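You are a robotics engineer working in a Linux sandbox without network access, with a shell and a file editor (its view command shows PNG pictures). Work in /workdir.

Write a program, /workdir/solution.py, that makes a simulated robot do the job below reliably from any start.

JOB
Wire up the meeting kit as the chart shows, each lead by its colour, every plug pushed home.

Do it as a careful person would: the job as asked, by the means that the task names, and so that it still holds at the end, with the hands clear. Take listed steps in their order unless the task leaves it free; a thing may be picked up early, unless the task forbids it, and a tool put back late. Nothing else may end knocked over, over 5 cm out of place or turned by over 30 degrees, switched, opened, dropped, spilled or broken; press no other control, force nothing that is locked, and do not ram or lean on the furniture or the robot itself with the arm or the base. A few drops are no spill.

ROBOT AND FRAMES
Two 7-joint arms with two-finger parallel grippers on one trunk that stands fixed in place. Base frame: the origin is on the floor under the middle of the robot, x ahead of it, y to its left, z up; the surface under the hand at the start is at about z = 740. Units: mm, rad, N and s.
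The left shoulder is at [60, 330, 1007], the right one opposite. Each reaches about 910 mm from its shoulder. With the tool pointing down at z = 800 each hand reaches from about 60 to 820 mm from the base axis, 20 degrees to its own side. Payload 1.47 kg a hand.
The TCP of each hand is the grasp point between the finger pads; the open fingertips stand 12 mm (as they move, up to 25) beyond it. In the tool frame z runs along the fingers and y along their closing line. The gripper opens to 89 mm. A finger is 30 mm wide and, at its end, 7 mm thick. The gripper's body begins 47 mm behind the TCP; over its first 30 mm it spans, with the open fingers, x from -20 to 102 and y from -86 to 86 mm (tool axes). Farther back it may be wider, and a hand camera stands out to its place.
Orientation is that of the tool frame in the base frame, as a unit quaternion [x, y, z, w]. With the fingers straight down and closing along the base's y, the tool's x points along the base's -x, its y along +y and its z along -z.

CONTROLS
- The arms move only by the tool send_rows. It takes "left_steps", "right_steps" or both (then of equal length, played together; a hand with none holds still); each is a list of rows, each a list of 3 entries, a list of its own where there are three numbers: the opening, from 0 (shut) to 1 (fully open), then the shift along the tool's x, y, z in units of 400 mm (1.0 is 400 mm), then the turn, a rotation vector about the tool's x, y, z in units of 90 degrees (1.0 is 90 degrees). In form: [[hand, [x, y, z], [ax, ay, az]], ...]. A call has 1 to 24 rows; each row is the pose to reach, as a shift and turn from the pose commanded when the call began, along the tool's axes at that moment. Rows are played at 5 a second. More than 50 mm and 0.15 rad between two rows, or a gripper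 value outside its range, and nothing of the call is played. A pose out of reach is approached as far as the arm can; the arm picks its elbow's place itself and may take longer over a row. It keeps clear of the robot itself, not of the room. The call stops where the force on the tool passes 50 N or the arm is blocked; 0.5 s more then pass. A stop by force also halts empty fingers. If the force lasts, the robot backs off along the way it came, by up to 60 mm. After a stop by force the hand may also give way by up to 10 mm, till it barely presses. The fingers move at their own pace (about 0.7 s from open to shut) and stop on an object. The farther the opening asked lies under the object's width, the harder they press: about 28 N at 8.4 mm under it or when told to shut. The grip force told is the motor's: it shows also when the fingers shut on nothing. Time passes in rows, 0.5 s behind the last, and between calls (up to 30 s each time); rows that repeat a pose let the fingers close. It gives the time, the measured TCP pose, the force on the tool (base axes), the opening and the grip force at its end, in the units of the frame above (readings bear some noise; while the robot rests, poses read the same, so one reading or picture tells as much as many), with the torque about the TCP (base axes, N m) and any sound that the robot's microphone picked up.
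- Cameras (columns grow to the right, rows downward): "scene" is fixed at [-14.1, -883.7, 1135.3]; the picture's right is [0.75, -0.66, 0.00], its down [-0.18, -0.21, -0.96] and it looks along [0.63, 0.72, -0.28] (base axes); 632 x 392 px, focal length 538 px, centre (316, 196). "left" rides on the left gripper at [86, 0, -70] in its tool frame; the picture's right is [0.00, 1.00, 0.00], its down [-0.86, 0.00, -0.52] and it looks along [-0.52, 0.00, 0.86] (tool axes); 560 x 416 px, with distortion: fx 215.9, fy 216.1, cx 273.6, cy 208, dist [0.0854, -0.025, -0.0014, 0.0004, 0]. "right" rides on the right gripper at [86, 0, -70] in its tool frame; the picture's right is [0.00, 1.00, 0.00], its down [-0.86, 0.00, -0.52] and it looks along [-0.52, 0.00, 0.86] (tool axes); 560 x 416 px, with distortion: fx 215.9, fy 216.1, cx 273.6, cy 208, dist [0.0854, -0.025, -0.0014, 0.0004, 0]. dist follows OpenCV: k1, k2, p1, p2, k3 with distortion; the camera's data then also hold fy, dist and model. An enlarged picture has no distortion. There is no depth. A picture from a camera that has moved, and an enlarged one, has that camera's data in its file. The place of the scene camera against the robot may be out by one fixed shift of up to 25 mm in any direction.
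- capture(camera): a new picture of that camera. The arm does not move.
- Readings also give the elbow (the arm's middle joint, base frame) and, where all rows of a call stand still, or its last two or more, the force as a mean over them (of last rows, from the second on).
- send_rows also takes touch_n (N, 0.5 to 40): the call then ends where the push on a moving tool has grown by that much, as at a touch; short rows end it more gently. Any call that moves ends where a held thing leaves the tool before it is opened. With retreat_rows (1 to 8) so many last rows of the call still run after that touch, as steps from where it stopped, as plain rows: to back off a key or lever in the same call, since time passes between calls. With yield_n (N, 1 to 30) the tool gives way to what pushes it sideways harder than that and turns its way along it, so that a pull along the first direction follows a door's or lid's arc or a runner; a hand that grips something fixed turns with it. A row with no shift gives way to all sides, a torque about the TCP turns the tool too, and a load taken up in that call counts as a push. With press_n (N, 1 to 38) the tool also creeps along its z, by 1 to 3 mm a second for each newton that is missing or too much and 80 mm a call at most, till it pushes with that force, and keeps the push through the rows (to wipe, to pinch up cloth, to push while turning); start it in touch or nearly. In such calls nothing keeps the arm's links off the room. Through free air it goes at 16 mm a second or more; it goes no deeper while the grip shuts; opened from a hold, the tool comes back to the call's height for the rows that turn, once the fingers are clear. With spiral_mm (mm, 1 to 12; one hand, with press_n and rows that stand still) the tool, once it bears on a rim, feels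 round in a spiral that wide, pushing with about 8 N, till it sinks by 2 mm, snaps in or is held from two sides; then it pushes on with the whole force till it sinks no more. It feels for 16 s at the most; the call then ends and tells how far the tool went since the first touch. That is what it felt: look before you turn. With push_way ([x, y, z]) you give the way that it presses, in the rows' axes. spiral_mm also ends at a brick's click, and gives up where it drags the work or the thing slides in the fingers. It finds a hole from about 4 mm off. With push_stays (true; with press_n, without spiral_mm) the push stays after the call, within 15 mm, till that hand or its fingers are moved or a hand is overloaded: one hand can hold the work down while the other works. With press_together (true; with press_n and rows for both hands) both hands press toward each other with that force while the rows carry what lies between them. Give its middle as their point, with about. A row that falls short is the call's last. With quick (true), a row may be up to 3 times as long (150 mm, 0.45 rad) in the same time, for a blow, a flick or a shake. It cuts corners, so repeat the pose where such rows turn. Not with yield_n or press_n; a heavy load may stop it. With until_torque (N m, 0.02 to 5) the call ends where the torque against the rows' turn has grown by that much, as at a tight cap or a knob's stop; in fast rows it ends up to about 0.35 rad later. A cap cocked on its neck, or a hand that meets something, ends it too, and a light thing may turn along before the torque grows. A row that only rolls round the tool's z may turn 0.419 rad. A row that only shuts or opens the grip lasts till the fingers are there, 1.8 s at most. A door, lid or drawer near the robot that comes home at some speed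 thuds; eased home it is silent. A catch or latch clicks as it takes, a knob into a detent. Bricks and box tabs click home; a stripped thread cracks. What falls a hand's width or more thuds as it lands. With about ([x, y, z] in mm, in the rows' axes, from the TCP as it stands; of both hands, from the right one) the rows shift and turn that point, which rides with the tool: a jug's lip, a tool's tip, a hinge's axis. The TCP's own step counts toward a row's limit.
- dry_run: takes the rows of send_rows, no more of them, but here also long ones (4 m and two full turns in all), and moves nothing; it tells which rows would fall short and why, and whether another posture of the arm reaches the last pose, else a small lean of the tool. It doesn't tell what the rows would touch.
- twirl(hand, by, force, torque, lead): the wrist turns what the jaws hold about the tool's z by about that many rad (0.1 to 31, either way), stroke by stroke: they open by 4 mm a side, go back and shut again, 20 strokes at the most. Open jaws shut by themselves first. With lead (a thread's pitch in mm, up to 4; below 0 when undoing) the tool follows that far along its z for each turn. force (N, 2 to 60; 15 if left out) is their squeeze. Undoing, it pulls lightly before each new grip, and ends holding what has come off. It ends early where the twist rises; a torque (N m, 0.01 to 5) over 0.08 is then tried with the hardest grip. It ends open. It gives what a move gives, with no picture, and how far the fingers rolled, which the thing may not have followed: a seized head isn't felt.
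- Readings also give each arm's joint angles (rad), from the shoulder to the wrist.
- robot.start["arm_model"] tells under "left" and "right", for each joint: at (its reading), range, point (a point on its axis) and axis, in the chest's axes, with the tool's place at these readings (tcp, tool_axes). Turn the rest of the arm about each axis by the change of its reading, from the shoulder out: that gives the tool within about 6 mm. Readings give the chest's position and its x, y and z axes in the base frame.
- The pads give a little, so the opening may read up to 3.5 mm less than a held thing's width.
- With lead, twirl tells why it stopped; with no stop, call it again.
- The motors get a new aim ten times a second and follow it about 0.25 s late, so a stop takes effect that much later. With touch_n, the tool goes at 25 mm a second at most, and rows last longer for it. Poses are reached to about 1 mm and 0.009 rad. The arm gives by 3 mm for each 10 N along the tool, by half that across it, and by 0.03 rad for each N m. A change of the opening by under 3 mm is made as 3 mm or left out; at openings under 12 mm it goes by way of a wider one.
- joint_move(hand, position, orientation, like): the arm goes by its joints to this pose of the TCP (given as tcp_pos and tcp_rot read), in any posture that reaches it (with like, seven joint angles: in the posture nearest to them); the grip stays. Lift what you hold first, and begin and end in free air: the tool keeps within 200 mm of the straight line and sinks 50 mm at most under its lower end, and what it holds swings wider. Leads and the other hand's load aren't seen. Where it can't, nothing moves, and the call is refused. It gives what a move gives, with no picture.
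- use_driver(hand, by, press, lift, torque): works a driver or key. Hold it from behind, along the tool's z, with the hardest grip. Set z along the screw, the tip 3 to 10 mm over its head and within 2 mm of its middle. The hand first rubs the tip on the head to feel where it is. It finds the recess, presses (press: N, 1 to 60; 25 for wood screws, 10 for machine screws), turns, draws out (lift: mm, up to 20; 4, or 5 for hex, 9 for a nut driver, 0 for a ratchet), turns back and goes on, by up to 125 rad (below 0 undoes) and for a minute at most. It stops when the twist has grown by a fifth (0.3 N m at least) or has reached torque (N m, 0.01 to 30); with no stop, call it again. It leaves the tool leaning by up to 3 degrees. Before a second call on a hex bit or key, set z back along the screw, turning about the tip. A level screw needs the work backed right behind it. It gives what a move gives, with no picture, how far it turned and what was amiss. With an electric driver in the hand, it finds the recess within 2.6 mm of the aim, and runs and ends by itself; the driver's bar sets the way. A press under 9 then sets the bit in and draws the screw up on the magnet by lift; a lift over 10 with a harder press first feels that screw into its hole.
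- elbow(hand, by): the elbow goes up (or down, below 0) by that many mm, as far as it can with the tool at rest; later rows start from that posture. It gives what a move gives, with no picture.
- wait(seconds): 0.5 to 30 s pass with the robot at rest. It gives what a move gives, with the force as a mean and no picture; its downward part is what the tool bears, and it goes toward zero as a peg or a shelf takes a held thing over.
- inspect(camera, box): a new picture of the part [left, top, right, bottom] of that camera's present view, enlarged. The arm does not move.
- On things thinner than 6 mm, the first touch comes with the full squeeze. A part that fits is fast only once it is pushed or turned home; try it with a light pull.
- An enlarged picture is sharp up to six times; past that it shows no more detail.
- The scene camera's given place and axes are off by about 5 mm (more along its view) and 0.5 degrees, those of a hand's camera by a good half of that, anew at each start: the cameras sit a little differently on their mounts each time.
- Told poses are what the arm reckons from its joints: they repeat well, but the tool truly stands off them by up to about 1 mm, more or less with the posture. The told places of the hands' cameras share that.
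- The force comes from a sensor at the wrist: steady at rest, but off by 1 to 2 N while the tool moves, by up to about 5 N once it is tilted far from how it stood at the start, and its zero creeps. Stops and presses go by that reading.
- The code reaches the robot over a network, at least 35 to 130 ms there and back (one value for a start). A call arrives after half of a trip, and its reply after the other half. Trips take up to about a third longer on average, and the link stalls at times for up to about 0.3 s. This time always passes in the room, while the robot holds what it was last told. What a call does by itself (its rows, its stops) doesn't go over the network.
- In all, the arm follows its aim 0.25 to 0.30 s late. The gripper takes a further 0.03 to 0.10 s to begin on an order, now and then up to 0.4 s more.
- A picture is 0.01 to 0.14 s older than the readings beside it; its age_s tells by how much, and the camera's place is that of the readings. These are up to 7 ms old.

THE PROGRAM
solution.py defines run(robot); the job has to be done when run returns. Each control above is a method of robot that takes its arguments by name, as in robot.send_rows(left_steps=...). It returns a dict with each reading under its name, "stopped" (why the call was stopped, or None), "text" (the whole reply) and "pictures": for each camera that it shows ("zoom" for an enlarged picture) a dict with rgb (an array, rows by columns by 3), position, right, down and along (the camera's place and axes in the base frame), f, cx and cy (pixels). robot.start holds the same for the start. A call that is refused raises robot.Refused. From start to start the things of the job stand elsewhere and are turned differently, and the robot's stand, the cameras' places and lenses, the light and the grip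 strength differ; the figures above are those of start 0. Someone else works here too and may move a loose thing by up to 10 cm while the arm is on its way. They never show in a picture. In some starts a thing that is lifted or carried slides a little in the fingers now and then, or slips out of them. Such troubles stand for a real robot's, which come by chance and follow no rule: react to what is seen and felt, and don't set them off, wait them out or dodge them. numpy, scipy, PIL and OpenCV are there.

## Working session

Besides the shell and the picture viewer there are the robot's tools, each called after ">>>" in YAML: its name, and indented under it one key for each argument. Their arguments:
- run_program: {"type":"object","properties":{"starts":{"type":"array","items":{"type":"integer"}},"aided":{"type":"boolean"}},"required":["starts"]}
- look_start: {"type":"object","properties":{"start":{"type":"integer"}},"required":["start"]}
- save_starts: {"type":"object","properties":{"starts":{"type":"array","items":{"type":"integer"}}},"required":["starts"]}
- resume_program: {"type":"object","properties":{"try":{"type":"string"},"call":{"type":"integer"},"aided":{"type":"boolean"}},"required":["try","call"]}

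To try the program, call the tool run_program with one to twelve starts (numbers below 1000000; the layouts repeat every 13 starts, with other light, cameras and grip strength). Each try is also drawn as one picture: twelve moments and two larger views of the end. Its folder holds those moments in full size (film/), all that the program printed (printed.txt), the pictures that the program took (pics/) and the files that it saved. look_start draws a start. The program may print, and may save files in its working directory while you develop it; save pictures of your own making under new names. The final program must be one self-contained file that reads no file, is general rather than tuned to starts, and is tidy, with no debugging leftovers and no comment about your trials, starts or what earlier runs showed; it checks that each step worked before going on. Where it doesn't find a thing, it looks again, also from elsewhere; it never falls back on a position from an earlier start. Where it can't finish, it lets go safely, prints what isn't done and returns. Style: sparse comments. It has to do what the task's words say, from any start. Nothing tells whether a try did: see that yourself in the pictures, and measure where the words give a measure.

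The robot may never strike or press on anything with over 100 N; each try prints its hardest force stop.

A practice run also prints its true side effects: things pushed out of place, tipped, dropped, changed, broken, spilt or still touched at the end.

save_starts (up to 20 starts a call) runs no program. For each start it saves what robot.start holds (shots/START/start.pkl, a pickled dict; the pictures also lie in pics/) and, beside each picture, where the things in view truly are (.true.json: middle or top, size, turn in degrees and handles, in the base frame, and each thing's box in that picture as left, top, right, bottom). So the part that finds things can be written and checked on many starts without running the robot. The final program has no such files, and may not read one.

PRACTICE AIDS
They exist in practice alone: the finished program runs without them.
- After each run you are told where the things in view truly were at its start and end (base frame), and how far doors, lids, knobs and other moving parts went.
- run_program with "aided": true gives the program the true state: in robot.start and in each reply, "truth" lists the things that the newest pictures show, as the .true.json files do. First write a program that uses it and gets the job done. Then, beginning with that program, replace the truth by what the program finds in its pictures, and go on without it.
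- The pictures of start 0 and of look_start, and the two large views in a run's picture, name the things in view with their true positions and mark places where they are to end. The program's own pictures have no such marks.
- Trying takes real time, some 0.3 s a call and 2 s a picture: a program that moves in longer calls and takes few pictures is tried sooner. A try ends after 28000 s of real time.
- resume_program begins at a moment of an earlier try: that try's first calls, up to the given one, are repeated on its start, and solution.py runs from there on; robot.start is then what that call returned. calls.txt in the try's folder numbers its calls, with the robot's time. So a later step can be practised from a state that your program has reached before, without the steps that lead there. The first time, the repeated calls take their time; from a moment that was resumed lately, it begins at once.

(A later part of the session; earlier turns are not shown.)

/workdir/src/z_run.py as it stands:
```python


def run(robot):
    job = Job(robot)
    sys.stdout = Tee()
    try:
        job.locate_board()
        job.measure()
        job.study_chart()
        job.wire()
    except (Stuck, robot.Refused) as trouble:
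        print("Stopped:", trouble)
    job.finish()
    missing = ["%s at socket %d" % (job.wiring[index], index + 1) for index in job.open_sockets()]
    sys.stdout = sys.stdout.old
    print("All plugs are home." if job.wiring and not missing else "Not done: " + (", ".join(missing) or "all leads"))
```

View /workdir/tmp/x.png

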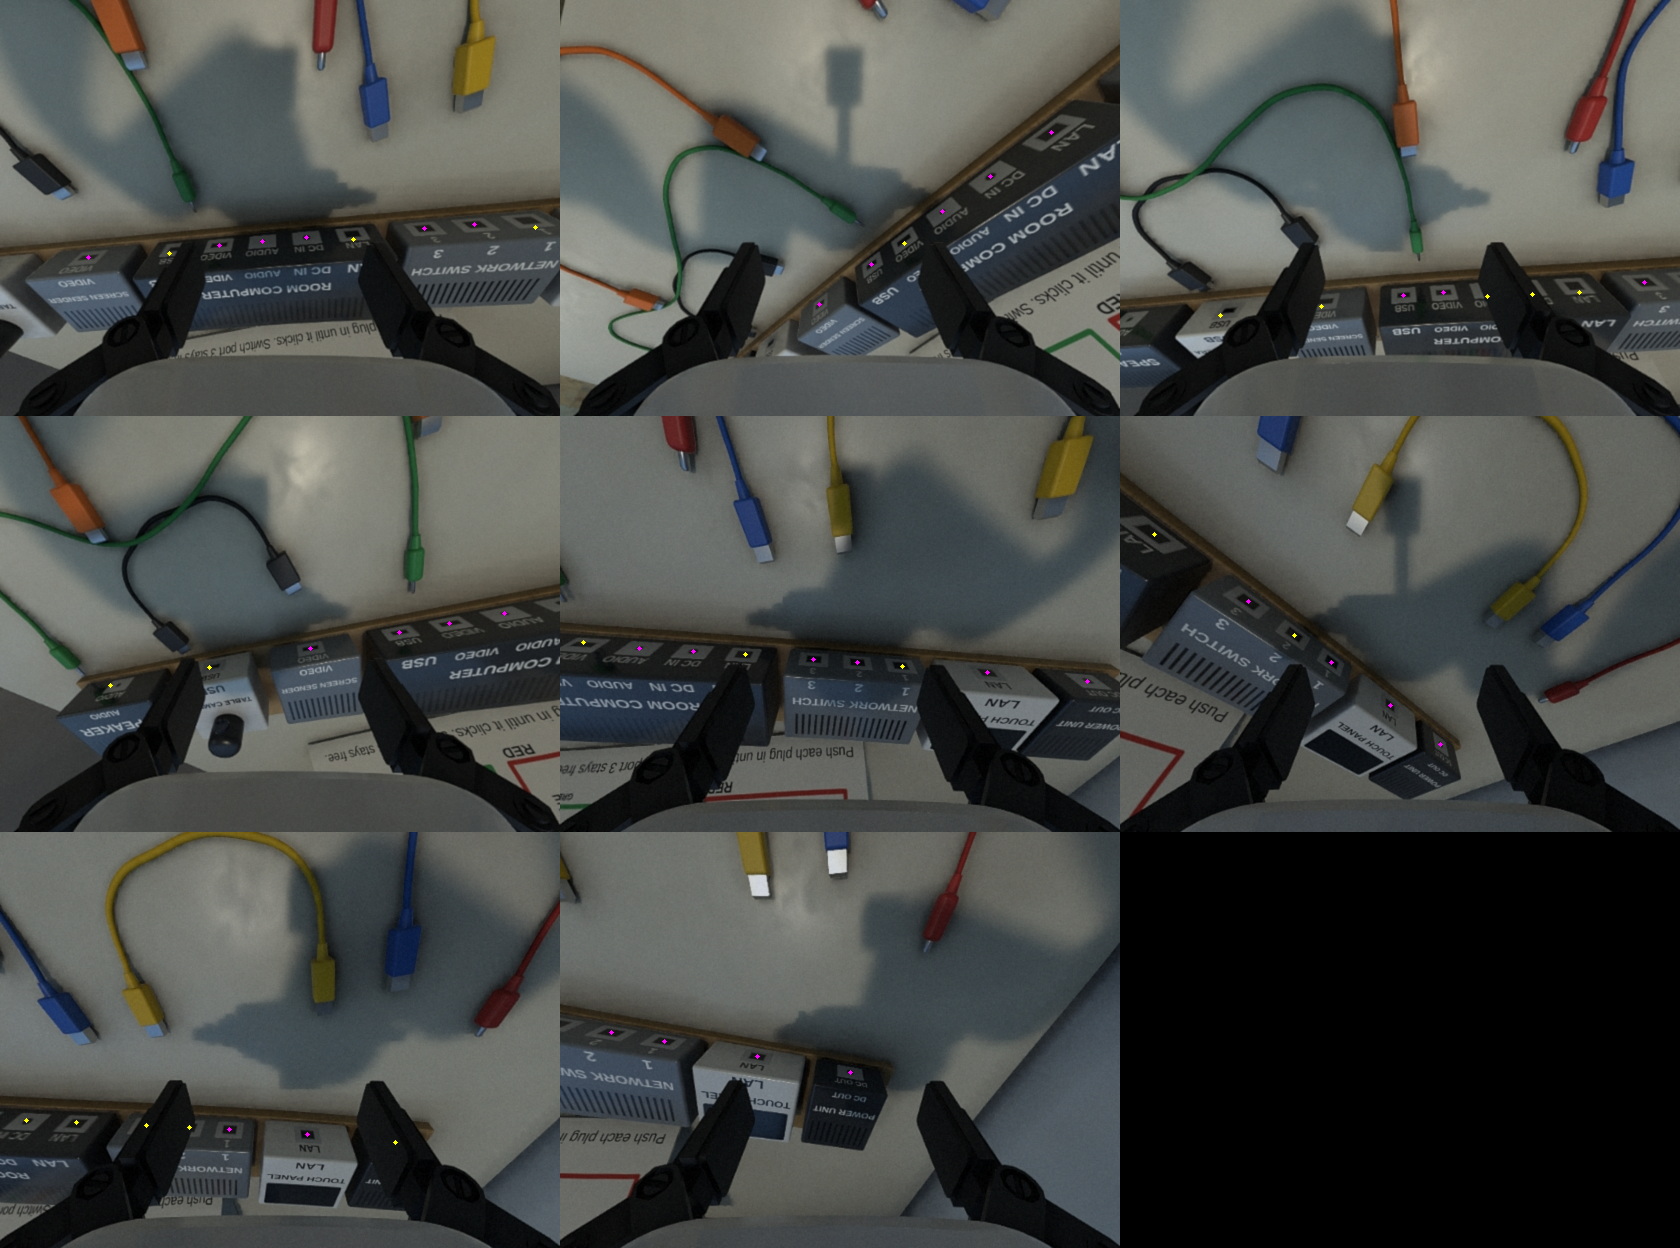

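```bash
cd /workdir; ls; ls src runs; wc -l src/*; cat build.sh; cat src/a_head.py src/b_view.py
```

```text
base.py
build.sh
geo.py
kin.py
lib.py
pics
runs
shots
solution.py
src
start0
tmp
runs:
002_start0
003_start0
004_start0
005_start0
006_start0
006_start3
008_start0
009_start0
010_start1
010_start2
010_start3
010_start4
011_start4
012_start4
013_start4
014_start4
015_start10
015_start11
015_start12
015_start13
015_start17
015_start5
015_start6
015_start7
015_start8
015_start9
016_start11
016_start14
016_start15
016_start16
016_start17
016_start18
016_start19
016_start20
016_start23
016_start4
016_start8
016_start9

src:
a_head.py
b_view.py
c_plug.py
d_sight.py
d_tangle.py
e_arm.py
f_chart.py
g_job.py
y_dbg.py
z_run.py
   92 src/a_head.py
  249 src/b_view.py
  133 src/c_plug.py
  132 src/d_sight.py
  107 src/d_tangle.py
  199 src/e_arm.py
   53 src/f_chart.py
  464 src/g_job.py
   47 src/y_dbg.py
   16 src/z_run.py
 1492 total
cd /workdir; cat src/[a-y]_*.py > lib.py; cat lib.py ${1:-src/z_run.py} > solution.py 2>/dev/null; true
"""Wires up the meeting kit: reads the chart, then takes each plug and pushes it home."""
from collections import Counter, defaultdict, namedtuple
from functools import lru_cache

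import cv2
import numpy as np
from scipy import ndimage, sparse
from scipy.optimize import least_squares
from scipy.sparse.csgraph import dijkstra
from scipy.spatial.transform import Rotation

HANDS = ("left", "right")
UP = np.array([0.0, 0.0, 1.0])
TABLE_GUESS = 740.0
FULL_OPENING = 89.0
ELBOW_ROOM = {"left": 40.0, "right": 190.0}

# The kit's front in mm: along the board from its first socket, and up from the table.
SOCKET_U = np.array([0, 89, 168.5, 208.5, 248.5, 310, 352, 394, 436, 478, 562, 665, 773.0])
SOCKET_KIND = "dc lan lan lan lan lan dc audio video usb video usb audio".split()
SOCKET_HEIGHT = 28.0
PLATE = (26.0, 18.0)
DEVICES = [(-33, 33, 0.3), (44, 134, 1.0), (145, 271, 0.55), (285, 503, 0.3),
           (522, 602, 0.55), (625, 705, 1.0), (725, 821, 0.3)]
BOARD_SPAN = (-47.0, 837.0)

Kind = namedtuple("Kind", "width height corner nose hole round")
KINDS = {
    "lan": Kind(15.0, 14.0, 1.9, 13.0, (12.9, 9.2), False),
    "usb": Kind(17.0, 12.0, 1.8, 9.0, (13.2, 5.7), False),
    "video": Kind(21.0, 12.0, 1.8, 9.0, (15.2, 5.7), False),
    "dc": Kind(13.0, 13.0, 4.0, 10.0, (6.7, 6.7), True),
    "audio": Kind(12.0, 12.0, 4.0, 14.0, (4.7, 4.7), True),
}
BODY_LENGTH = 30.0
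BOOT_LENGTH = 10.0
BOOT_RADII = (4.15, 3.0)
LINK = 10.0
CORD_STIFFNESS = 1.4e6
EDGE_NOISE = 0.4
PLUG_SCORE = 0.45
# Each colour's hue, how far that may be off (degrees), and its saturation.
HUES = {"red": (356, 14, 0.57), "orange": (21, 11, 0.6), "yellow": (48, 15, 0.66),
        "green": (135, 40, 0.42), "blue": (222, 35, 0.64)}

# Where the TCP is behind the body's front, the room beside the plug, the fingertips' height.
# A firm grasp will do for pushing the plug in; the others only shift it to a better place.
Grasp = namedtuple("Grasp", "back gap rise firm cost")
GRASPS = [Grasp(19.5, 7.0, 1.7, True, 0.0), Grasp(19.5, 3.5, 1.7, True, 0.3), Grasp(24.0, 3.5, 1.7, True, 0.6),
          Grasp(17.0, 4.0, 6.5, False, 1.3), Grasp(34.0, 4.0, 1.7, False, 1.1), Grasp(5.0, 4.0, 1.7, False, 1.4),
          Grasp(48.0, 3.5, 1.0, False, 1.7), Grasp(-7.0, 3.5, 1.7, False, 2.0), Grasp(60.0, 5.0, 0.8, False, 2.4)]
SLIDE_COST = 2.6
SHORT_LEAD = 180.0
FINGER_LENGTH = 25.0
HOVER_HEIGHT = 105.0
CARRY_HEIGHT = 70.0
STANDOFF = 14.0
MOST_PUSH = 42.0
AIM_HIGH = 0.7


def turn(yaw=0.0, pitch=0.0, roll=0.0):
    """Axes of a thing whose x points along yaw and rises by pitch."""
    return Rotation.from_euler("ZYX", [yaw, -pitch, roll]).as_matrix()


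def tool_axes(yaw=0.0, lean=0.0):
    """Fingers down and leaning forward, the camera behind them."""
    return turn(yaw, lean) @ np.diag([-1.0, 1.0, -1.0])


def wrap(angle):
    return (angle + np.pi) % (2 * np.pi) - np.pi


def finger_reach(opening):
    """How far the fingertips stand beyond the TCP."""
    return float(np.interp(opening, [0, 15, 29, 44, 60, 75, 89], [24.1, 25.2, 24.8, 23.3, 20.7, 16.8, 12.0]))


def corners(xs, ys, zs):
    return np.array([[x, y, z] for x in xs for y in ys for z in zs], float)


def ramp(value, zero, one):
    return np.clip((value - zero) / (one - zero), 0, 1)


def crest(before, top, after):
    """Offset of the peak of a parabola through three neighbouring values."""
    return np.clip(0.5 * (before - after) / np.minimum(before - 2 * top + after, -1e-9), -1, 1)


class Pose(namedtuple("Pose", "at axes")):
    """A place and axes. A plug's is the middle of its body's front, with x toward the nose."""

    def place(self, local):
        return self.at + np.asarray(local, float) @ self.axes.T

    def moved(self, step):
        return Pose(self.place(step[:3]), self.axes @ Rotation.from_rotvec(step[3:]).as_matrix())

    def seen_from(self, frame):
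        return Pose(frame.axes.T @ (self.at - frame.at), frame.axes.T @ self.axes)

    def carried_by(self, frame):
        return Pose(frame.place(self.at), frame.axes @ self.axes)

    @property
    def yaw(self):
        return float(np.arctan2(self.axes[1, 0], self.axes[0, 0]))

    @property
    def pitch(self):
        return float(np.arcsin(np.clip(self.axes[2, 0], -1, 1)))


class View:
    """A picture with its camera; mount is a correction (shift, turn) in the camera's axes."""

    def __init__(self, picture, mount=None, tool=None, opening=None):
        self.picture, self.tool, self.opening = picture, tool, opening
        self.margin = 7 if mount is None else 2
        self.rgb = np.asarray(picture["rgb"])
        self.origin = np.array(picture["position"], float)
        self.axes = np.array([picture["right"], picture["down"], picture["along"]], float).T
        if mount is not None:
            self.origin = self.origin + self.axes @ mount[:3]
            self.axes = self.axes @ Rotation.from_rotvec(mount[3:]).as_matrix()
        self.focal = np.array([picture["f"], picture.get("fy", picture["f"])], float)
        self.centre = np.array([picture["cx"], picture["cy"]], float) - 0.5
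        self.dist = np.array(picture.get("dist", np.zeros(5)), float)

    def project(self, points):
        local = (np.asarray(points, float) - self.origin) @ self.axes
        depth = np.where(local[..., 2] > 1.0, local[..., 2], np.nan)
        x, y = local[..., 0] / depth, local[..., 1] / depth
        if self.dist.any():
            k1, k2, p1, p2, k3 = self.dist
            r2 = x * x + y * y
            gain = np.where(r2 < 2.8, 1 + r2 * (k1 + r2 * (k2 + r2 * k3)), np.nan)
            x, y = (x * gain + 2 * p1 * x * y + p2 * (r2 + 2 * x * x),
                    y * gain + p1 * (r2 + 2 * y * y) + 2 * p2 * x * y)
        return np.stack([x, y], -1) * self.focal + self.centre

    def ground(self, height):
        """Where each pixel's ray meets a level plane; far off for rays that don't."""
        rows, columns = self.rgb.shape[:2]
        flat = (np.stack(np.meshgrid(np.arange(columns), np.arange(rows)), -1) - self.centre) / self.focal
        if self.dist.any():
            flat = cv2.undistortPoints(flat.reshape(-1, 1, 2), np.eye(3), self.dist).reshape(flat.shape)
        rays = flat @ self.axes[:, :2].T + self.axes[:, 2]
        return self.origin + rays * (self.origin[2] - height) / np.maximum(-rays[..., 2:], 0.01)

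    def scale(self, point):
        """Pixels to the millimetre at a point."""
        return self.focal[0] / max((point - self.origin) @ self.axes[:, 2], 30.0)

    def clear(self):
        """1 where the gripper doesn't hide the view."""
        half, tip = self.opening / 2, finger_reach(self.opening)
        parts = [corners((-20, 24), (-70, 70), (-47, -62))]
        for side in (-1, 1):
            knuckle = corners((-15, 19), (side * half, side * (half + 18)), [tip - 35])
            parts.append(corners((-15, 15), (side * half, side * (half + 7.5)), (tip, tip - 36)))
            parts.append(np.vstack([knuckle, corners((-15, 15), (side * half, side * (half + 13)), [tip - 19])]))
            parts.append(np.vstack([knuckle, corners((-15, 19), (side * 5, side * 60), [-50])]))
        return self.without([self.tool.place(part) for part in parts], self.margin * self.focal[0] / 216)

    def without(self, solids, margin=0):
        """1 outside the hulls of these point clouds, widened by so many pixels."""
        free = np.ones(self.rgb.shape[:2], np.float32)
        for solid in solids:
            outline = self.project(solid)
            outline = outline[np.isfinite(outline).all(1)]
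            if len(outline) > 2:
                cv2.fillConvexPoly(free, cv2.convexHull(outline.round().astype(np.int32)), 0)
        return cv2.erode(free, np.ones((2 * int(margin) + 1,) * 2, np.uint8))

    def sample(self, points, image=None):
        """The picture's values at points in the room; 0 outside of it."""
        image = self.rgb.astype(np.float32) if image is None else image
        at = np.nan_to_num(self.project(points), nan=-9.0).astype(np.float32)
        flat = at.reshape(-1, at.shape[-2], 2)
        return cv2.remap(image, flat, None, cv2.INTER_LINEAR).reshape(at.shape[:-1] + image.shape[2:])


class Board:
    """The row of sockets: the first one's place and the direction in which plugs go in."""

    def __init__(self, origin, yaw, offsets=SOCKET_U):
        self.origin, self.yaw, self.offsets = np.array(origin, float), yaw, offsets
        self.inward = np.array([np.cos(yaw), np.sin(yaw), 0.0])
        self.along = np.array([np.sin(yaw), -np.cos(yaw), 0.0])
        self.table = self.origin[2] - SOCKET_HEIGHT

    def point(self, u, out, height):
        u, out, height = (np.asarray(a, float)[..., None] for a in (u, out, height))
        return self.origin + u * self.along - out * self.inward + (height - SOCKET_HEIGHT) * UP

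    def socket(self, index):
        return self.point(self.offsets[index], 0, SOCKET_HEIGHT)

    def place(self, point):
        """A point's distance along the board and out from it."""
        offset = np.asarray(point) - self.origin
        return np.stack([offset @ self.along, -offset @ self.inward], -1)


def board_front(u, height):
    """Expected brightness and redness (both as logs) of the kit's front."""
    shade, red = np.full(u.shape, 0.55), np.zeros(u.shape)
    for left, right, grey in DEVICES:
        shade[(u > left) & (u < right)] = grey
    for at, kind in zip(SOCKET_U, SOCKET_KIND):
        across, up = abs(u - at), abs(height - SOCKET_HEIGHT)
        shade[(across < PLATE[0] / 2) & (up < PLATE[1] / 2)] = 0.72
        shade[(across < KINDS[kind].hole[0] / 2) & (up < KINDS[kind].hole[1] / 2)] = 0.35
    shade[height < 13], red[height < 13] = 0.5, 0.7
    shade[height < -2], red[height < -2] = 1.0, 0.0
    return np.stack([np.log(shade), red], -1), (u > BOARD_SPAN[0]) & (u < BOARD_SPAN[1])


def find_board(views, table):
    """Rough pose of the board, by matching its front, and the quality of the match."""
    heights = np.array([-12, 5, 9, 21.5, 28, 34.5, 47.0])
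    run = np.arange(-800, 800, 4.0)
    firsts = np.arange(-720, 0, 2.0)
    model, inside = board_front(*np.broadcast_arrays(run[None, None] - firsts[:, None, None], heights[None, :, None]))
    model = (model * inside[..., None]).reshape(len(firsts), -1, 2).astype(np.float32)
    inside = inside.reshape(len(firsts), -1).astype(np.float32)
    images = []
    for view in views:
        logs = np.log(cv2.GaussianBlur(view.rgb.astype(np.float32), (0, 0), 0.7) + 8)
        images.append(np.dstack([logs.mean(2), logs[..., 0] - logs[..., 2], view.clear()]))
    depths = np.arange(380, 860, 4.0)
    best = (-1.0, None)
    for yaw in np.arange(-0.2, 0.201, 0.0125):
        line = Board([0, 0, table + SOCKET_HEIGHT], yaw)
        points = line.point(run[None, None], -depths[:, None, None], heights[None, :, None])
        score, weight = 0.0, 0.0
        for view, image in zip(views, images):
            seen = view.sample(points, image).reshape(len(depths), -1, 3)
            valid = (seen[..., 2] > 0.99).astype(np.float32)
            count = valid @ inside.T + 1e-3
            cross, spread, model_spread = 0.0, 1e-3, 1e-3
            for channel in range(2):
                a, b = seen[..., channel] * valid, model[..., channel]
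                sum_a, sum_b = a @ inside.T, valid @ b.T
                cross = cross + a @ b.T - sum_a * sum_b / count
                spread = spread + (a * a) @ inside.T - sum_a ** 2 / count
                model_spread = model_spread + valid @ (b * b).T - sum_b ** 2 / count
            score = score + count * cross / np.sqrt(np.maximum(spread * model_spread, 1.0))
            weight = weight + count
        score = score / np.maximum(weight, 1200)
        i, j = np.unravel_index(score.argmax(), score.shape)
        if score[i, j] > best[0]:
            best = (float(score[i, j]), Board(line.point(firsts[j], -depths[i], SOCKET_HEIGHT), yaw))
    return best[1], best[0]


def find_socket(view, board, index, reach, hole_only=False):
    """Where a socket's middle shows on the board's front, and how well it matches."""
    fine = 5 if view.focal[0] < 400 else 8
    kind = KINDS[SOCKET_KIND[index]]
    half = np.array(kind.hole) / 2 + 1.2 if hole_only else np.array(PLATE) / 2 + 2.5

    def grid(extra):
        nu, nz = ((half + extra) * fine).astype(int)
        return np.meshgrid(np.arange(-nu, nu + 1) / fine, np.arange(-nz, nz + 1) / fine)

    def slopes(image):
        image = cv2.GaussianBlur(image.astype(np.float32), (0, 0), 2.0)
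        return np.dstack([cv2.Sobel(image, -1, 1, 0), cv2.Sobel(image, -1, 0, 1)]) * fine / 8

    u, z = grid(0)
    if kind.round:
        hole = np.clip((kind.hole[0] / 2 - np.hypot(u, z)) * fine + 0.5, 0, 1)
    else:
        hole = np.clip(np.minimum(kind.hole[0] / 2 - abs(u), kind.hole[1] / 2 - abs(z)) * fine + 0.5, 0, 1)
    plate = np.clip(np.minimum(PLATE[0] / 2 - abs(u), PLATE[1] / 2 - abs(z)) * fine + 0.5, 0, 1)
    grey = next(g for left, right, g in DEVICES if left < SOCKET_U[index] < right)
    model = slopes(np.clip(np.log(0.72 / grey), -0.3, 0.7) * plate - hole)
    support = (np.linalg.norm(model, axis=2) > 0.03).astype(np.float32)

    u, z = grid(reach)
    points = board.point(board.offsets[index] + u, 0, SOCKET_HEIGHT + z)
    free = np.ones(view.rgb.shape[:2], np.float32) if hole_only else view.clear()
    patch = view.sample(points, np.dstack([np.log(view.rgb.mean(2, dtype=np.float32) + 12), free]))
    seen = slopes(patch[..., 0])
    size = np.linalg.norm(seen, axis=2, keepdims=True)
    seen = seen / np.sqrt(size + 0.1)
    energy = cv2.matchTemplate((seen ** 2).sum(2), support, cv2.TM_CCORR)
    score = cv2.matchTemplate(seen, model, cv2.TM_CCORR)
    match = score / np.sqrt(np.maximum(energy, 1e-6) * (model ** 2).sum())
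    j, i = np.unravel_index((score * match.clip(0)).argmax(), score.shape)
    if not (0 < i < score.shape[1] - 1 and 0 < j < score.shape[0] - 1):
        return board.socket(index), 0.0
    if patch[j:j + model.shape[0], i:i + model.shape[1], 1].min() < 0.99:
        return board.socket(index), 0.0
    du = i + crest(*score[j, i - 1:i + 2]) - (score.shape[1] - 1) / 2
    dz = j + crest(*score[j - 1:j + 2, i]) - (score.shape[0] - 1) / 2
    return board.socket(index) + (du * board.along + dz * UP) / fine, float(match[j, i])


def calibrate(views, board):
    """Fits the board's pose, its sockets' spacing and both cameras' mounts to views of the sockets."""
    mounts = {name: np.zeros(6) for name in HANDS}
    sightings = []
    for reach in (13.0, 5.0, 2.5):
        sightings = []
        for name, raw in views:
            view = View(raw.picture, mounts[name] if reach < 10 else None, raw.tool, raw.opening)
            for index in range(len(SOCKET_U)):
                ray = board.socket(index) - view.origin
                if np.linalg.norm(ray) < 330 and ray @ board.inward > 0.36 * np.linalg.norm(ray):
                    point, match = find_socket(view, board, index, reach)
                    if match > 0.55:
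                        sightings.append((name, raw.picture, index, view.project(point)))
        if any(sum(s[0] == name for s in sightings) < 8 for name in HANDS):
            return None
        height = board.origin[2]

        def unpack(x):
            fitted = Board([x[0], x[1], height], x[2] / 1000, SOCKET_U + x[15:])
            return fitted, {name: x[3 + 6 * k:9 + 6 * k] / [1, 1, 1, 1000, 1000, 1000] for k, name in enumerate(HANDS)}

        def misses(x):
            fitted, mount = unpack(x)
            off = [View(picture, mount[name]).project(fitted.socket(index)) - pixel
                   for name, picture, index, pixel in sightings]
            return np.r_[np.ravel(off) / 0.35, x[3:15] / np.tile([4, 4, 4, 6, 6, 6], 2), x[15:] / 0.7]

        fit = least_squares(misses, np.r_[board.origin[:2], board.yaw * 1000, np.zeros(12 + len(SOCKET_U))],
                            loss="soft_l1", max_nfev=25)
        board, mounts = unpack(fit.x)
    dbg("calib", len(sightings), np.median(abs(fit.fun[:2 * len(sightings)])) * 0.35, np.sort(abs(fit.fun[:2 * len(sightings)]))[-5:] * 0.35, fit.x)
    if np.median(abs(fit.fun[:2 * len(sightings)])) > 2.0:
        return None
    return board, mounts
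```

```bash
cd /workdir; cat src/c_plug.py src/d_sight.py
```

```text
def ring(x, radius):
    angle = np.arange(24) * np.pi / 12
    return np.column_stack([np.full(24, x), radius * np.cos(angle), radius * np.sin(angle)])


def middle(pose):
    """The middle of a plug's body."""
    return pose.place([-BODY_LENGTH / 2, 0, 0])


def plug_parts(kind):
    """Point clouds whose hulls are the body, the boot and the start of the cord."""
    a, b = np.meshgrid(np.linspace(0, np.pi / 2, 5), np.linspace(0, np.pi / 2, 5))
    octant = np.stack([np.sin(a), np.cos(a) * np.cos(b), np.cos(a) * np.sin(b)], -1).reshape(-1, 3)
    corner = np.array([BODY_LENGTH, kind.width, kind.height]) / 2 - kind.corner + kind.corner * octant
    body = (corners((-1, 1), (-1, 1), (-1, 1))[:, None] * corner).reshape(-1, 3) - [BODY_LENGTH / 2, 0, 0]
    end = -BODY_LENGTH - BOOT_LENGTH
    boot = np.vstack([ring(-BODY_LENGTH, BOOT_RADII[0]), ring(end, BOOT_RADII[1])])
    return body, boot, np.vstack([ring(end, 3.4), ring(end - 12, 4.5)])


def plug_outline(view, pose, parts):
    """Points of the plug's silhouette, in its own axes, with their outward normals in the picture."""
    hulls = []
    for part in parts:
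        flat = view.project(pose.place(part))
        if not np.isfinite(flat).all():
            return np.zeros((0, 3)), np.zeros((0, 2))
        order = cv2.convexHull(flat.astype(np.float32), returnPoints=False).ravel()
        hulls.append((part[order], flat[order]))
    points, normals = [], []
    for index, count in ((0, 110), (1, 36)):
        solid, flat = (np.vstack([a, a[:1]]) for a in hulls[index])
        run = np.r_[0, np.cumsum(np.linalg.norm(np.diff(flat, axis=0), axis=1))]
        at = (np.arange(count) + 0.5) * run[-1] / count
        edge = np.searchsorted(run, at) - 1
        share = ((at - run[edge]) / (run[edge + 1] - run[edge]))[:, None]
        along = flat[edge + 1] - flat[edge]
        normal = along[:, ::-1] * [1, -1] / np.linalg.norm(along, axis=1)[:, None]
        where = flat[edge] + share * along
        normal *= np.sign(((where - flat.mean(0)) * normal).sum(1))[:, None]
        others = [h[1].astype(np.float32) for i, h in enumerate(hulls) if i != index]
        keep = [all(cv2.pointPolygonTest(o, (float(x), float(y)), True) < -2 for o in others) for x, y in where]
        points.append((solid[edge] + share * (solid[edge + 1] - solid[edge]))[keep])
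        normals.append(normal[keep])
    return np.vstack(points), np.vstack(normals)


def hue_and_colourfulness(rgb):
    hsv = cv2.cvtColor(np.ascontiguousarray(rgb, np.float32), cv2.COLOR_RGB2HSV)
    return hsv[..., 0], hsv[..., 1] * hsv[..., 2] / (hsv[..., 2] + 0.08)


def colour_maps(rgb, span):
    """0 to 1: how much each pixel of a white-balanced picture is of each lead's colour.

    Black is what is much darker than its surroundings, and narrower than span pixels.
    """
    hue, strength = hue_and_colourfulness(rgb)
    bright = rgb.max(-1) + 0.03
    around = cv2.morphologyEx(bright, cv2.MORPH_CLOSE, np.ones((int(span) | 1,) * 2, np.uint8))
    maps = {}
    for colour, (middle, reach, level) in HUES.items():
        off = abs((hue - middle + 180) % 360 - 180)
        maps[colour] = ramp(strength / level, 0.35, 0.8) * ramp(off, reach + 3, reach - 3)
    plain = ramp(strength, 0.45, 0.3) * (1 - maps["green"])
    maps["black"] = ramp(np.log(around / bright), 0.4, 0.8) * ramp(around, 0.35, 0.5) * plain
    return maps


def outline_map(view, rgb, colour):
    """An image that falls off where one leaves a plug of this colour; the fingers are too like the black one."""
    rgb = cv2.GaussianBlur(rgb.astype(np.float32), (0, 0), 0.8)
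    if colour == "black":
        return np.where(view.clear() > 0, -0.7 * np.log(rgb.mean(2) + 0.05), np.nan).astype(np.float32)
    hue, strength = hue_and_colourfulness(rgb)
    middle, reach, level = HUES[colour]
    return strength / level * np.clip(np.cos(np.radians(hue - middle)), 0, 1) ** (70 / reach)


def find_edges(image, where, normals, reach):
    """Offset along each normal of the steepest fall in the image, and that fall's size."""
    steps = np.arange(-reach - 2, reach + 2.01, 0.5)
    at = (where[:, None] + steps[None, :, None] * normals[:, None]).astype(np.float32)
    line = cv2.remap(image, at, None, cv2.INTER_LINEAR, borderMode=cv2.BORDER_REPLICATE)
    fall = np.nan_to_num(line[:, :-6] - line[:, 6:])
    steps = steps[3:-3]
    peak = (fall * (1 - 0.5 * (steps / (reach + 1)) ** 2))[:, 1:-1].argmax(1) + 1
    rows = np.arange(len(where))
    top = fall[rows, peak]
    return steps[peak] + 0.5 * crest(fall[rows, peak - 1], top, fall[rows, peak + 1]), top


def fit_plug(view, image, kind, guess, slack):
    """Moves the plug's model onto its outline in a colour map.

    slack is how far (mm, rad) the pose may be expected to lie from the guess, in the plug's axes.
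    Returns the pose and the share of the outline that was found there.
    """
    parts, slack = plug_parts(kind), np.asarray(slack, float)
    scale = view.scale(guess.at)
    step, found = np.zeros(6), 0.0
    for reach in (3.0, 2.0, 1.2, 0.8, 0.6, 0.6):
        points, normals = plug_outline(view, guess.moved(step), parts)
        if len(points) < 20:
            return guess, 0.0
        where = view.project(guess.moved(step).place(points))
        offset, fall = find_edges(image, where, normals, max(2.0, round(reach * scale)))
        weight = np.clip(fall / 0.25, 0, 1) * (fall > 0.04)
        shifts = [view.project(guess.moved(step + 1e-4 * e).place(points)) - where for e in np.eye(6)]
        slope = np.stack([(s * normals).sum(1) for s in shifts], 1) / 1e-4 / scale
        miss, change = offset / scale, np.zeros(6)
        for _ in range(6):
            trust = weight / (1 + ((miss - slope @ change) / (0.3 * reach)) ** 2) ** 2 / EDGE_NOISE ** 2
            normal = slope.T @ (slope * trust[:, None]) + np.diag(1 / slack ** 2)
            change = np.linalg.solve(normal, slope.T @ (trust * miss) - step / slack ** 2)
        step = step + change
        found = float(np.mean((fall > 0.07) & (abs(miss - slope @ change) < 0.4)))
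    return guess.moved(step), found


def best_fit(view, rgb, colour, kind, guess, slack, shifts):
    """The best of the fits that begin at these shifts along the plug, since its nose can pass for its body."""
    image = outline_map(view, rgb, colour)
    fits = [fit_plug(view, image, kind, guess.moved(np.r_[shift, np.zeros(5)]), slack) for shift in shifts]
    return max(fits, key=lambda fit: fit[1])


def grasp_width(kind, grasp):
    """The width of what comes between the fingers: the body, else the boot, else the cord."""
    front = grasp.back - 15
    return kind.width if front < BODY_LENGTH else 2 * BOOT_RADII[0] if front < BODY_LENGTH + BOOT_LENGTH else 5.0


def table_white(view, board):
    """The colour of the lit table top in this camera."""
    u, out = np.meshgrid(np.arange(*BOARD_SPAN, 4.0), np.arange(20, 200, 4.0))
    seen = view.sample(board.point(u, out, 0), np.dstack([view.rgb, view.clear()]).astype(np.float32))
    seen = seen[seen[..., 3] > 0.99][:, :3]
    shade = seen.min(1)
    return np.median(seen[shade >= np.percentile(shade, 60)], axis=0)


class Sight:
    """What a picture shows on the table before the board, but for the hidden solids."""

    def __init__(self, view, white, board, hidden=()):
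        self.view, self.board = view, board
        ground = view.ground(board.table)
        scale = view.scale(ground[len(ground) // 2, ground.shape[1] // 2])
        self.rgb = view.rgb.astype(np.float32) / white
        smooth = cv2.GaussianBlur(self.rgb, (0, 0), max(0.5, 0.4 * scale))
        self.usable = view.clear() * (board.place(ground)[..., 1] > 7)
        shown = self.usable * view.without(hidden, 1 + 1.5 * scale)
        self.maps = {colour: (found * shown).astype(np.float32)
                     for colour, found in colour_maps(smooth, 55 * scale).items()}
        under = 1 - view.without([solid * [1, 1, 0] + (board.table + 6) * UP for solid in hidden])
        self.clutter = np.max([under, ramp(self.maps["black"], 0.7, 1.0)] + [self.maps[c] for c in HUES], axis=0)

    def grid(self, height):
        u, out = np.meshgrid(np.arange(BOARD_SPAN[0] - 90, BOARD_SPAN[1] + 140, 2.0), np.arange(8, 276, 2.0))
        return self.board.point(u, out, height)

    def plugs(self, colour, kind):
        """The lying plugs of this colour as (score, pose), best first."""
        image = self.maps[colour]
        grid = self.grid(kind.height / 2)
        solid = cv2.blur(self.view.sample(grid, image), (5, 5))
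        middles = grid[(solid > 0.55) & (solid > ndimage.maximum_filter(solid, 7) - 0.12)][:1500]
        if not len(middles):
            return []
        side, top = kind.width / 2, kind.height / 2
        body = corners((-13, -7, 0, 7, 13), (2 - side, 0, side - 2), (2.5 - top, top - 2.5))
        rest = np.vstack([corners((-20, -10, 0, 10), [-side - 9], [0]), corners((-20, -10, 0, 10), [side + 9], [0]),
                          corners((-21, -26, -31, -36), [0], [-1]), corners((21, 24, 27, 30), [0], [0]),
                          corners((-27, -33), (-8, 8), [-1])])
        turns = np.array([turn(yaw) for yaw in np.arange(48) * np.pi / 24])
        spots = middles[:, None, None] + np.vstack([rest, body]) @ turns.transpose(0, 2, 1)
        seen = self.view.sample(spots.reshape(len(middles), -1, 3), image).reshape(spots.shape[:-1])
        left, right, tail, nose, neck, body = (part.mean(-1) for part in np.split(seen, [4, 8, 12, 16, 20], -1))
        score = body - 0.5 * np.maximum(left, right) - 0.5 * nose + 0.25 * tail - 0.3 * neck
        found = []
        while score.max() > PLUG_SCORE:
            i, j = np.unravel_index(score.argmax(), score.shape)
            found.append((float(score[i, j]), Pose(middles[i] + turns[j][:, 0] * BODY_LENGTH / 2, turns[j])))
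            score[np.linalg.norm(middles - middles[i], axis=1) < 22] = 0
        return found

    def obstacles(self, pose, kind):
        """Masks of all that lies about a plug, and of what among it is thicker than a cord."""
        scale = self.view.scale(pose.at)
        cord = np.vstack([ring(-50, 4.0), ring(-76, 5.5)]) - [0, 0, kind.height / 2 - 3]
        own = [pose.place(part) for part in plug_parts(kind) + (cord, corners((0, kind.nose), (-7, 7), (-3, 3)))]
        others = (self.clutter * self.view.without(own, 1 + 1.2 * scale) > 0.5).astype(np.float32)
        disc = cv2.getStructuringElement(cv2.MORPH_ELLIPSE, (int(8 * scale) | 1,) * 2)
        return others, cv2.morphologyEx(others, cv2.MORPH_OPEN, disc)

    def crowding(self, pose, kind, colour):
        """For each grasp, the share of its fingers' landing place that other things take up."""
        others, tall = self.obstacles(pose, kind)
        overlaid = self.covered(pose, kind, colour, BODY_LENGTH) > 0.05

        def share(image, xs, ys, height):
            sides = [pose.place(corners(xs, side * ys, [height - kind.height / 2])) for side in (-1, 1)]
            return sum((self.view.sample(side, image) > 0.5).mean() for side in sides)

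        shares = []
        for grasp in GRASPS:
            xs = np.arange(-15, 16, 1.5) - grasp.back
            ys = grasp_width(kind, grasp) / 2 + np.arange(1.5, grasp.gap + 8.5)
            edge = pose.place(corners(xs[[0, -1]], (-ys[-1], ys[-1]), [0]))
            on_board = self.board.place(edge)[:, 1].min() < 8
            cords = share(others, xs, ys, 3) * (1.0 if grasp.rise < 3 else 0.15)
            raised = overlaid * share(others, xs, ys, kind.height + 2)
            shares.append(max(cords, raised) + 2 * share(tall, xs, ys, 8) + on_board)
        return np.array(shares)

    def covered(self, pose, kind, colour, length):
        """The share of a plug's back, over this length from its front, that other leads lie on."""
        back = pose.place(corners(-np.arange(0, length, 1.5), (-2, 0, 2), [kind.height / 2]))
        others = np.max([found for other, found in self.maps.items() if other != colour], axis=0)
        return float((self.view.sample(back, others) > 0.7).mean())

    def way_out(self, pose, kind):
        """The shift that takes a plug into the open past the least; mostly lengthwise, lest it roll over."""
        others, tall = self.obstacles(pose, kind)
        side, low = kind.width / 2, 5 - kind.height / 2
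        body = pose.place(corners(np.arange(-38, kind.nose, 3), np.linspace(-side, side, 5), [low]))
        room = pose.place(corners(np.arange(-38, kind.nose, 3), np.arange(-side - 18, side + 19, 2), [low]))

        def cost(shift):
            swept = body + shift * np.linspace(0.2, 1, 5)[:, None, None]
            u, out = self.board.place(body + shift).T
            astray = max(0, 35 - out.min(), out.max() - 240, BOARD_SPAN[0] - 60 - u.min(), u.max() - BOARD_SPAN[1] - 60)
            return (sum(self.view.sample(points, others + 2 * tall).mean() for points in (swept, room + shift))
                    + np.linalg.norm(shift) / 1000 + astray / 50)

        return min(corners((-55, -42, -28, -14, 14, 28, 42, 55), (-16, -8, 0, 8, 16), [0]) @ pose.axes.T, key=cost)

    def free_spot(self, near, own=None):
        """A plug's pose on bare table near a point; the cord of its own colour doesn't count."""
        bare = self.usable * (cv2.blur(self.rgb.min(2), (3, 3)) > 0.3)
        if own is not None:
            bare = np.maximum(bare, cv2.dilate(self.maps[own], np.ones((3, 3), np.uint8)))
        for colour, found in self.maps.items():
            bare = bare * (found < 0.4) if colour != own else bare
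        grid = self.grid(3.0)
        taken = 1 - self.view.sample(grid, bare.astype(np.float32))
        u, out = np.moveaxis(self.board.place(grid), -1, 0)
        cost = (3000 * cv2.blur(taken, (27, 33)) + 500 * cv2.blur(taken, (41, 45))
                + np.linalg.norm((grid - near)[..., :2], axis=-1))
        cost[(out < 60) | (out > 200) | (u < BOARD_SPAN[0]) | (u > BOARD_SPAN[1])] = np.inf
        return Pose(grid.reshape(-1, 3)[cost.argmin()] + self.board.inward * BODY_LENGTH / 2, turn(self.board.yaw))

    def cord_after(self, colour, pose, socket):
        """Points along which a plug's cord will lie once the plug is in that socket."""
        grid = self.grid(3.0)
        cord = grid[self.view.sample(grid, self.maps[colour]) > 0.4]
        end = pose.place([-150, 0, 0])
        if len(cord):
            end = cord[np.linalg.norm(cord - end, axis=1).argmin()]
        start, bend = socket - 20 * self.board.inward, socket - 110 * self.board.inward
        share = np.linspace(0, 1, 30)[:, None]
        return (1 - share) ** 2 * start + 2 * share * (1 - share) * bend + share ** 2 * end
```

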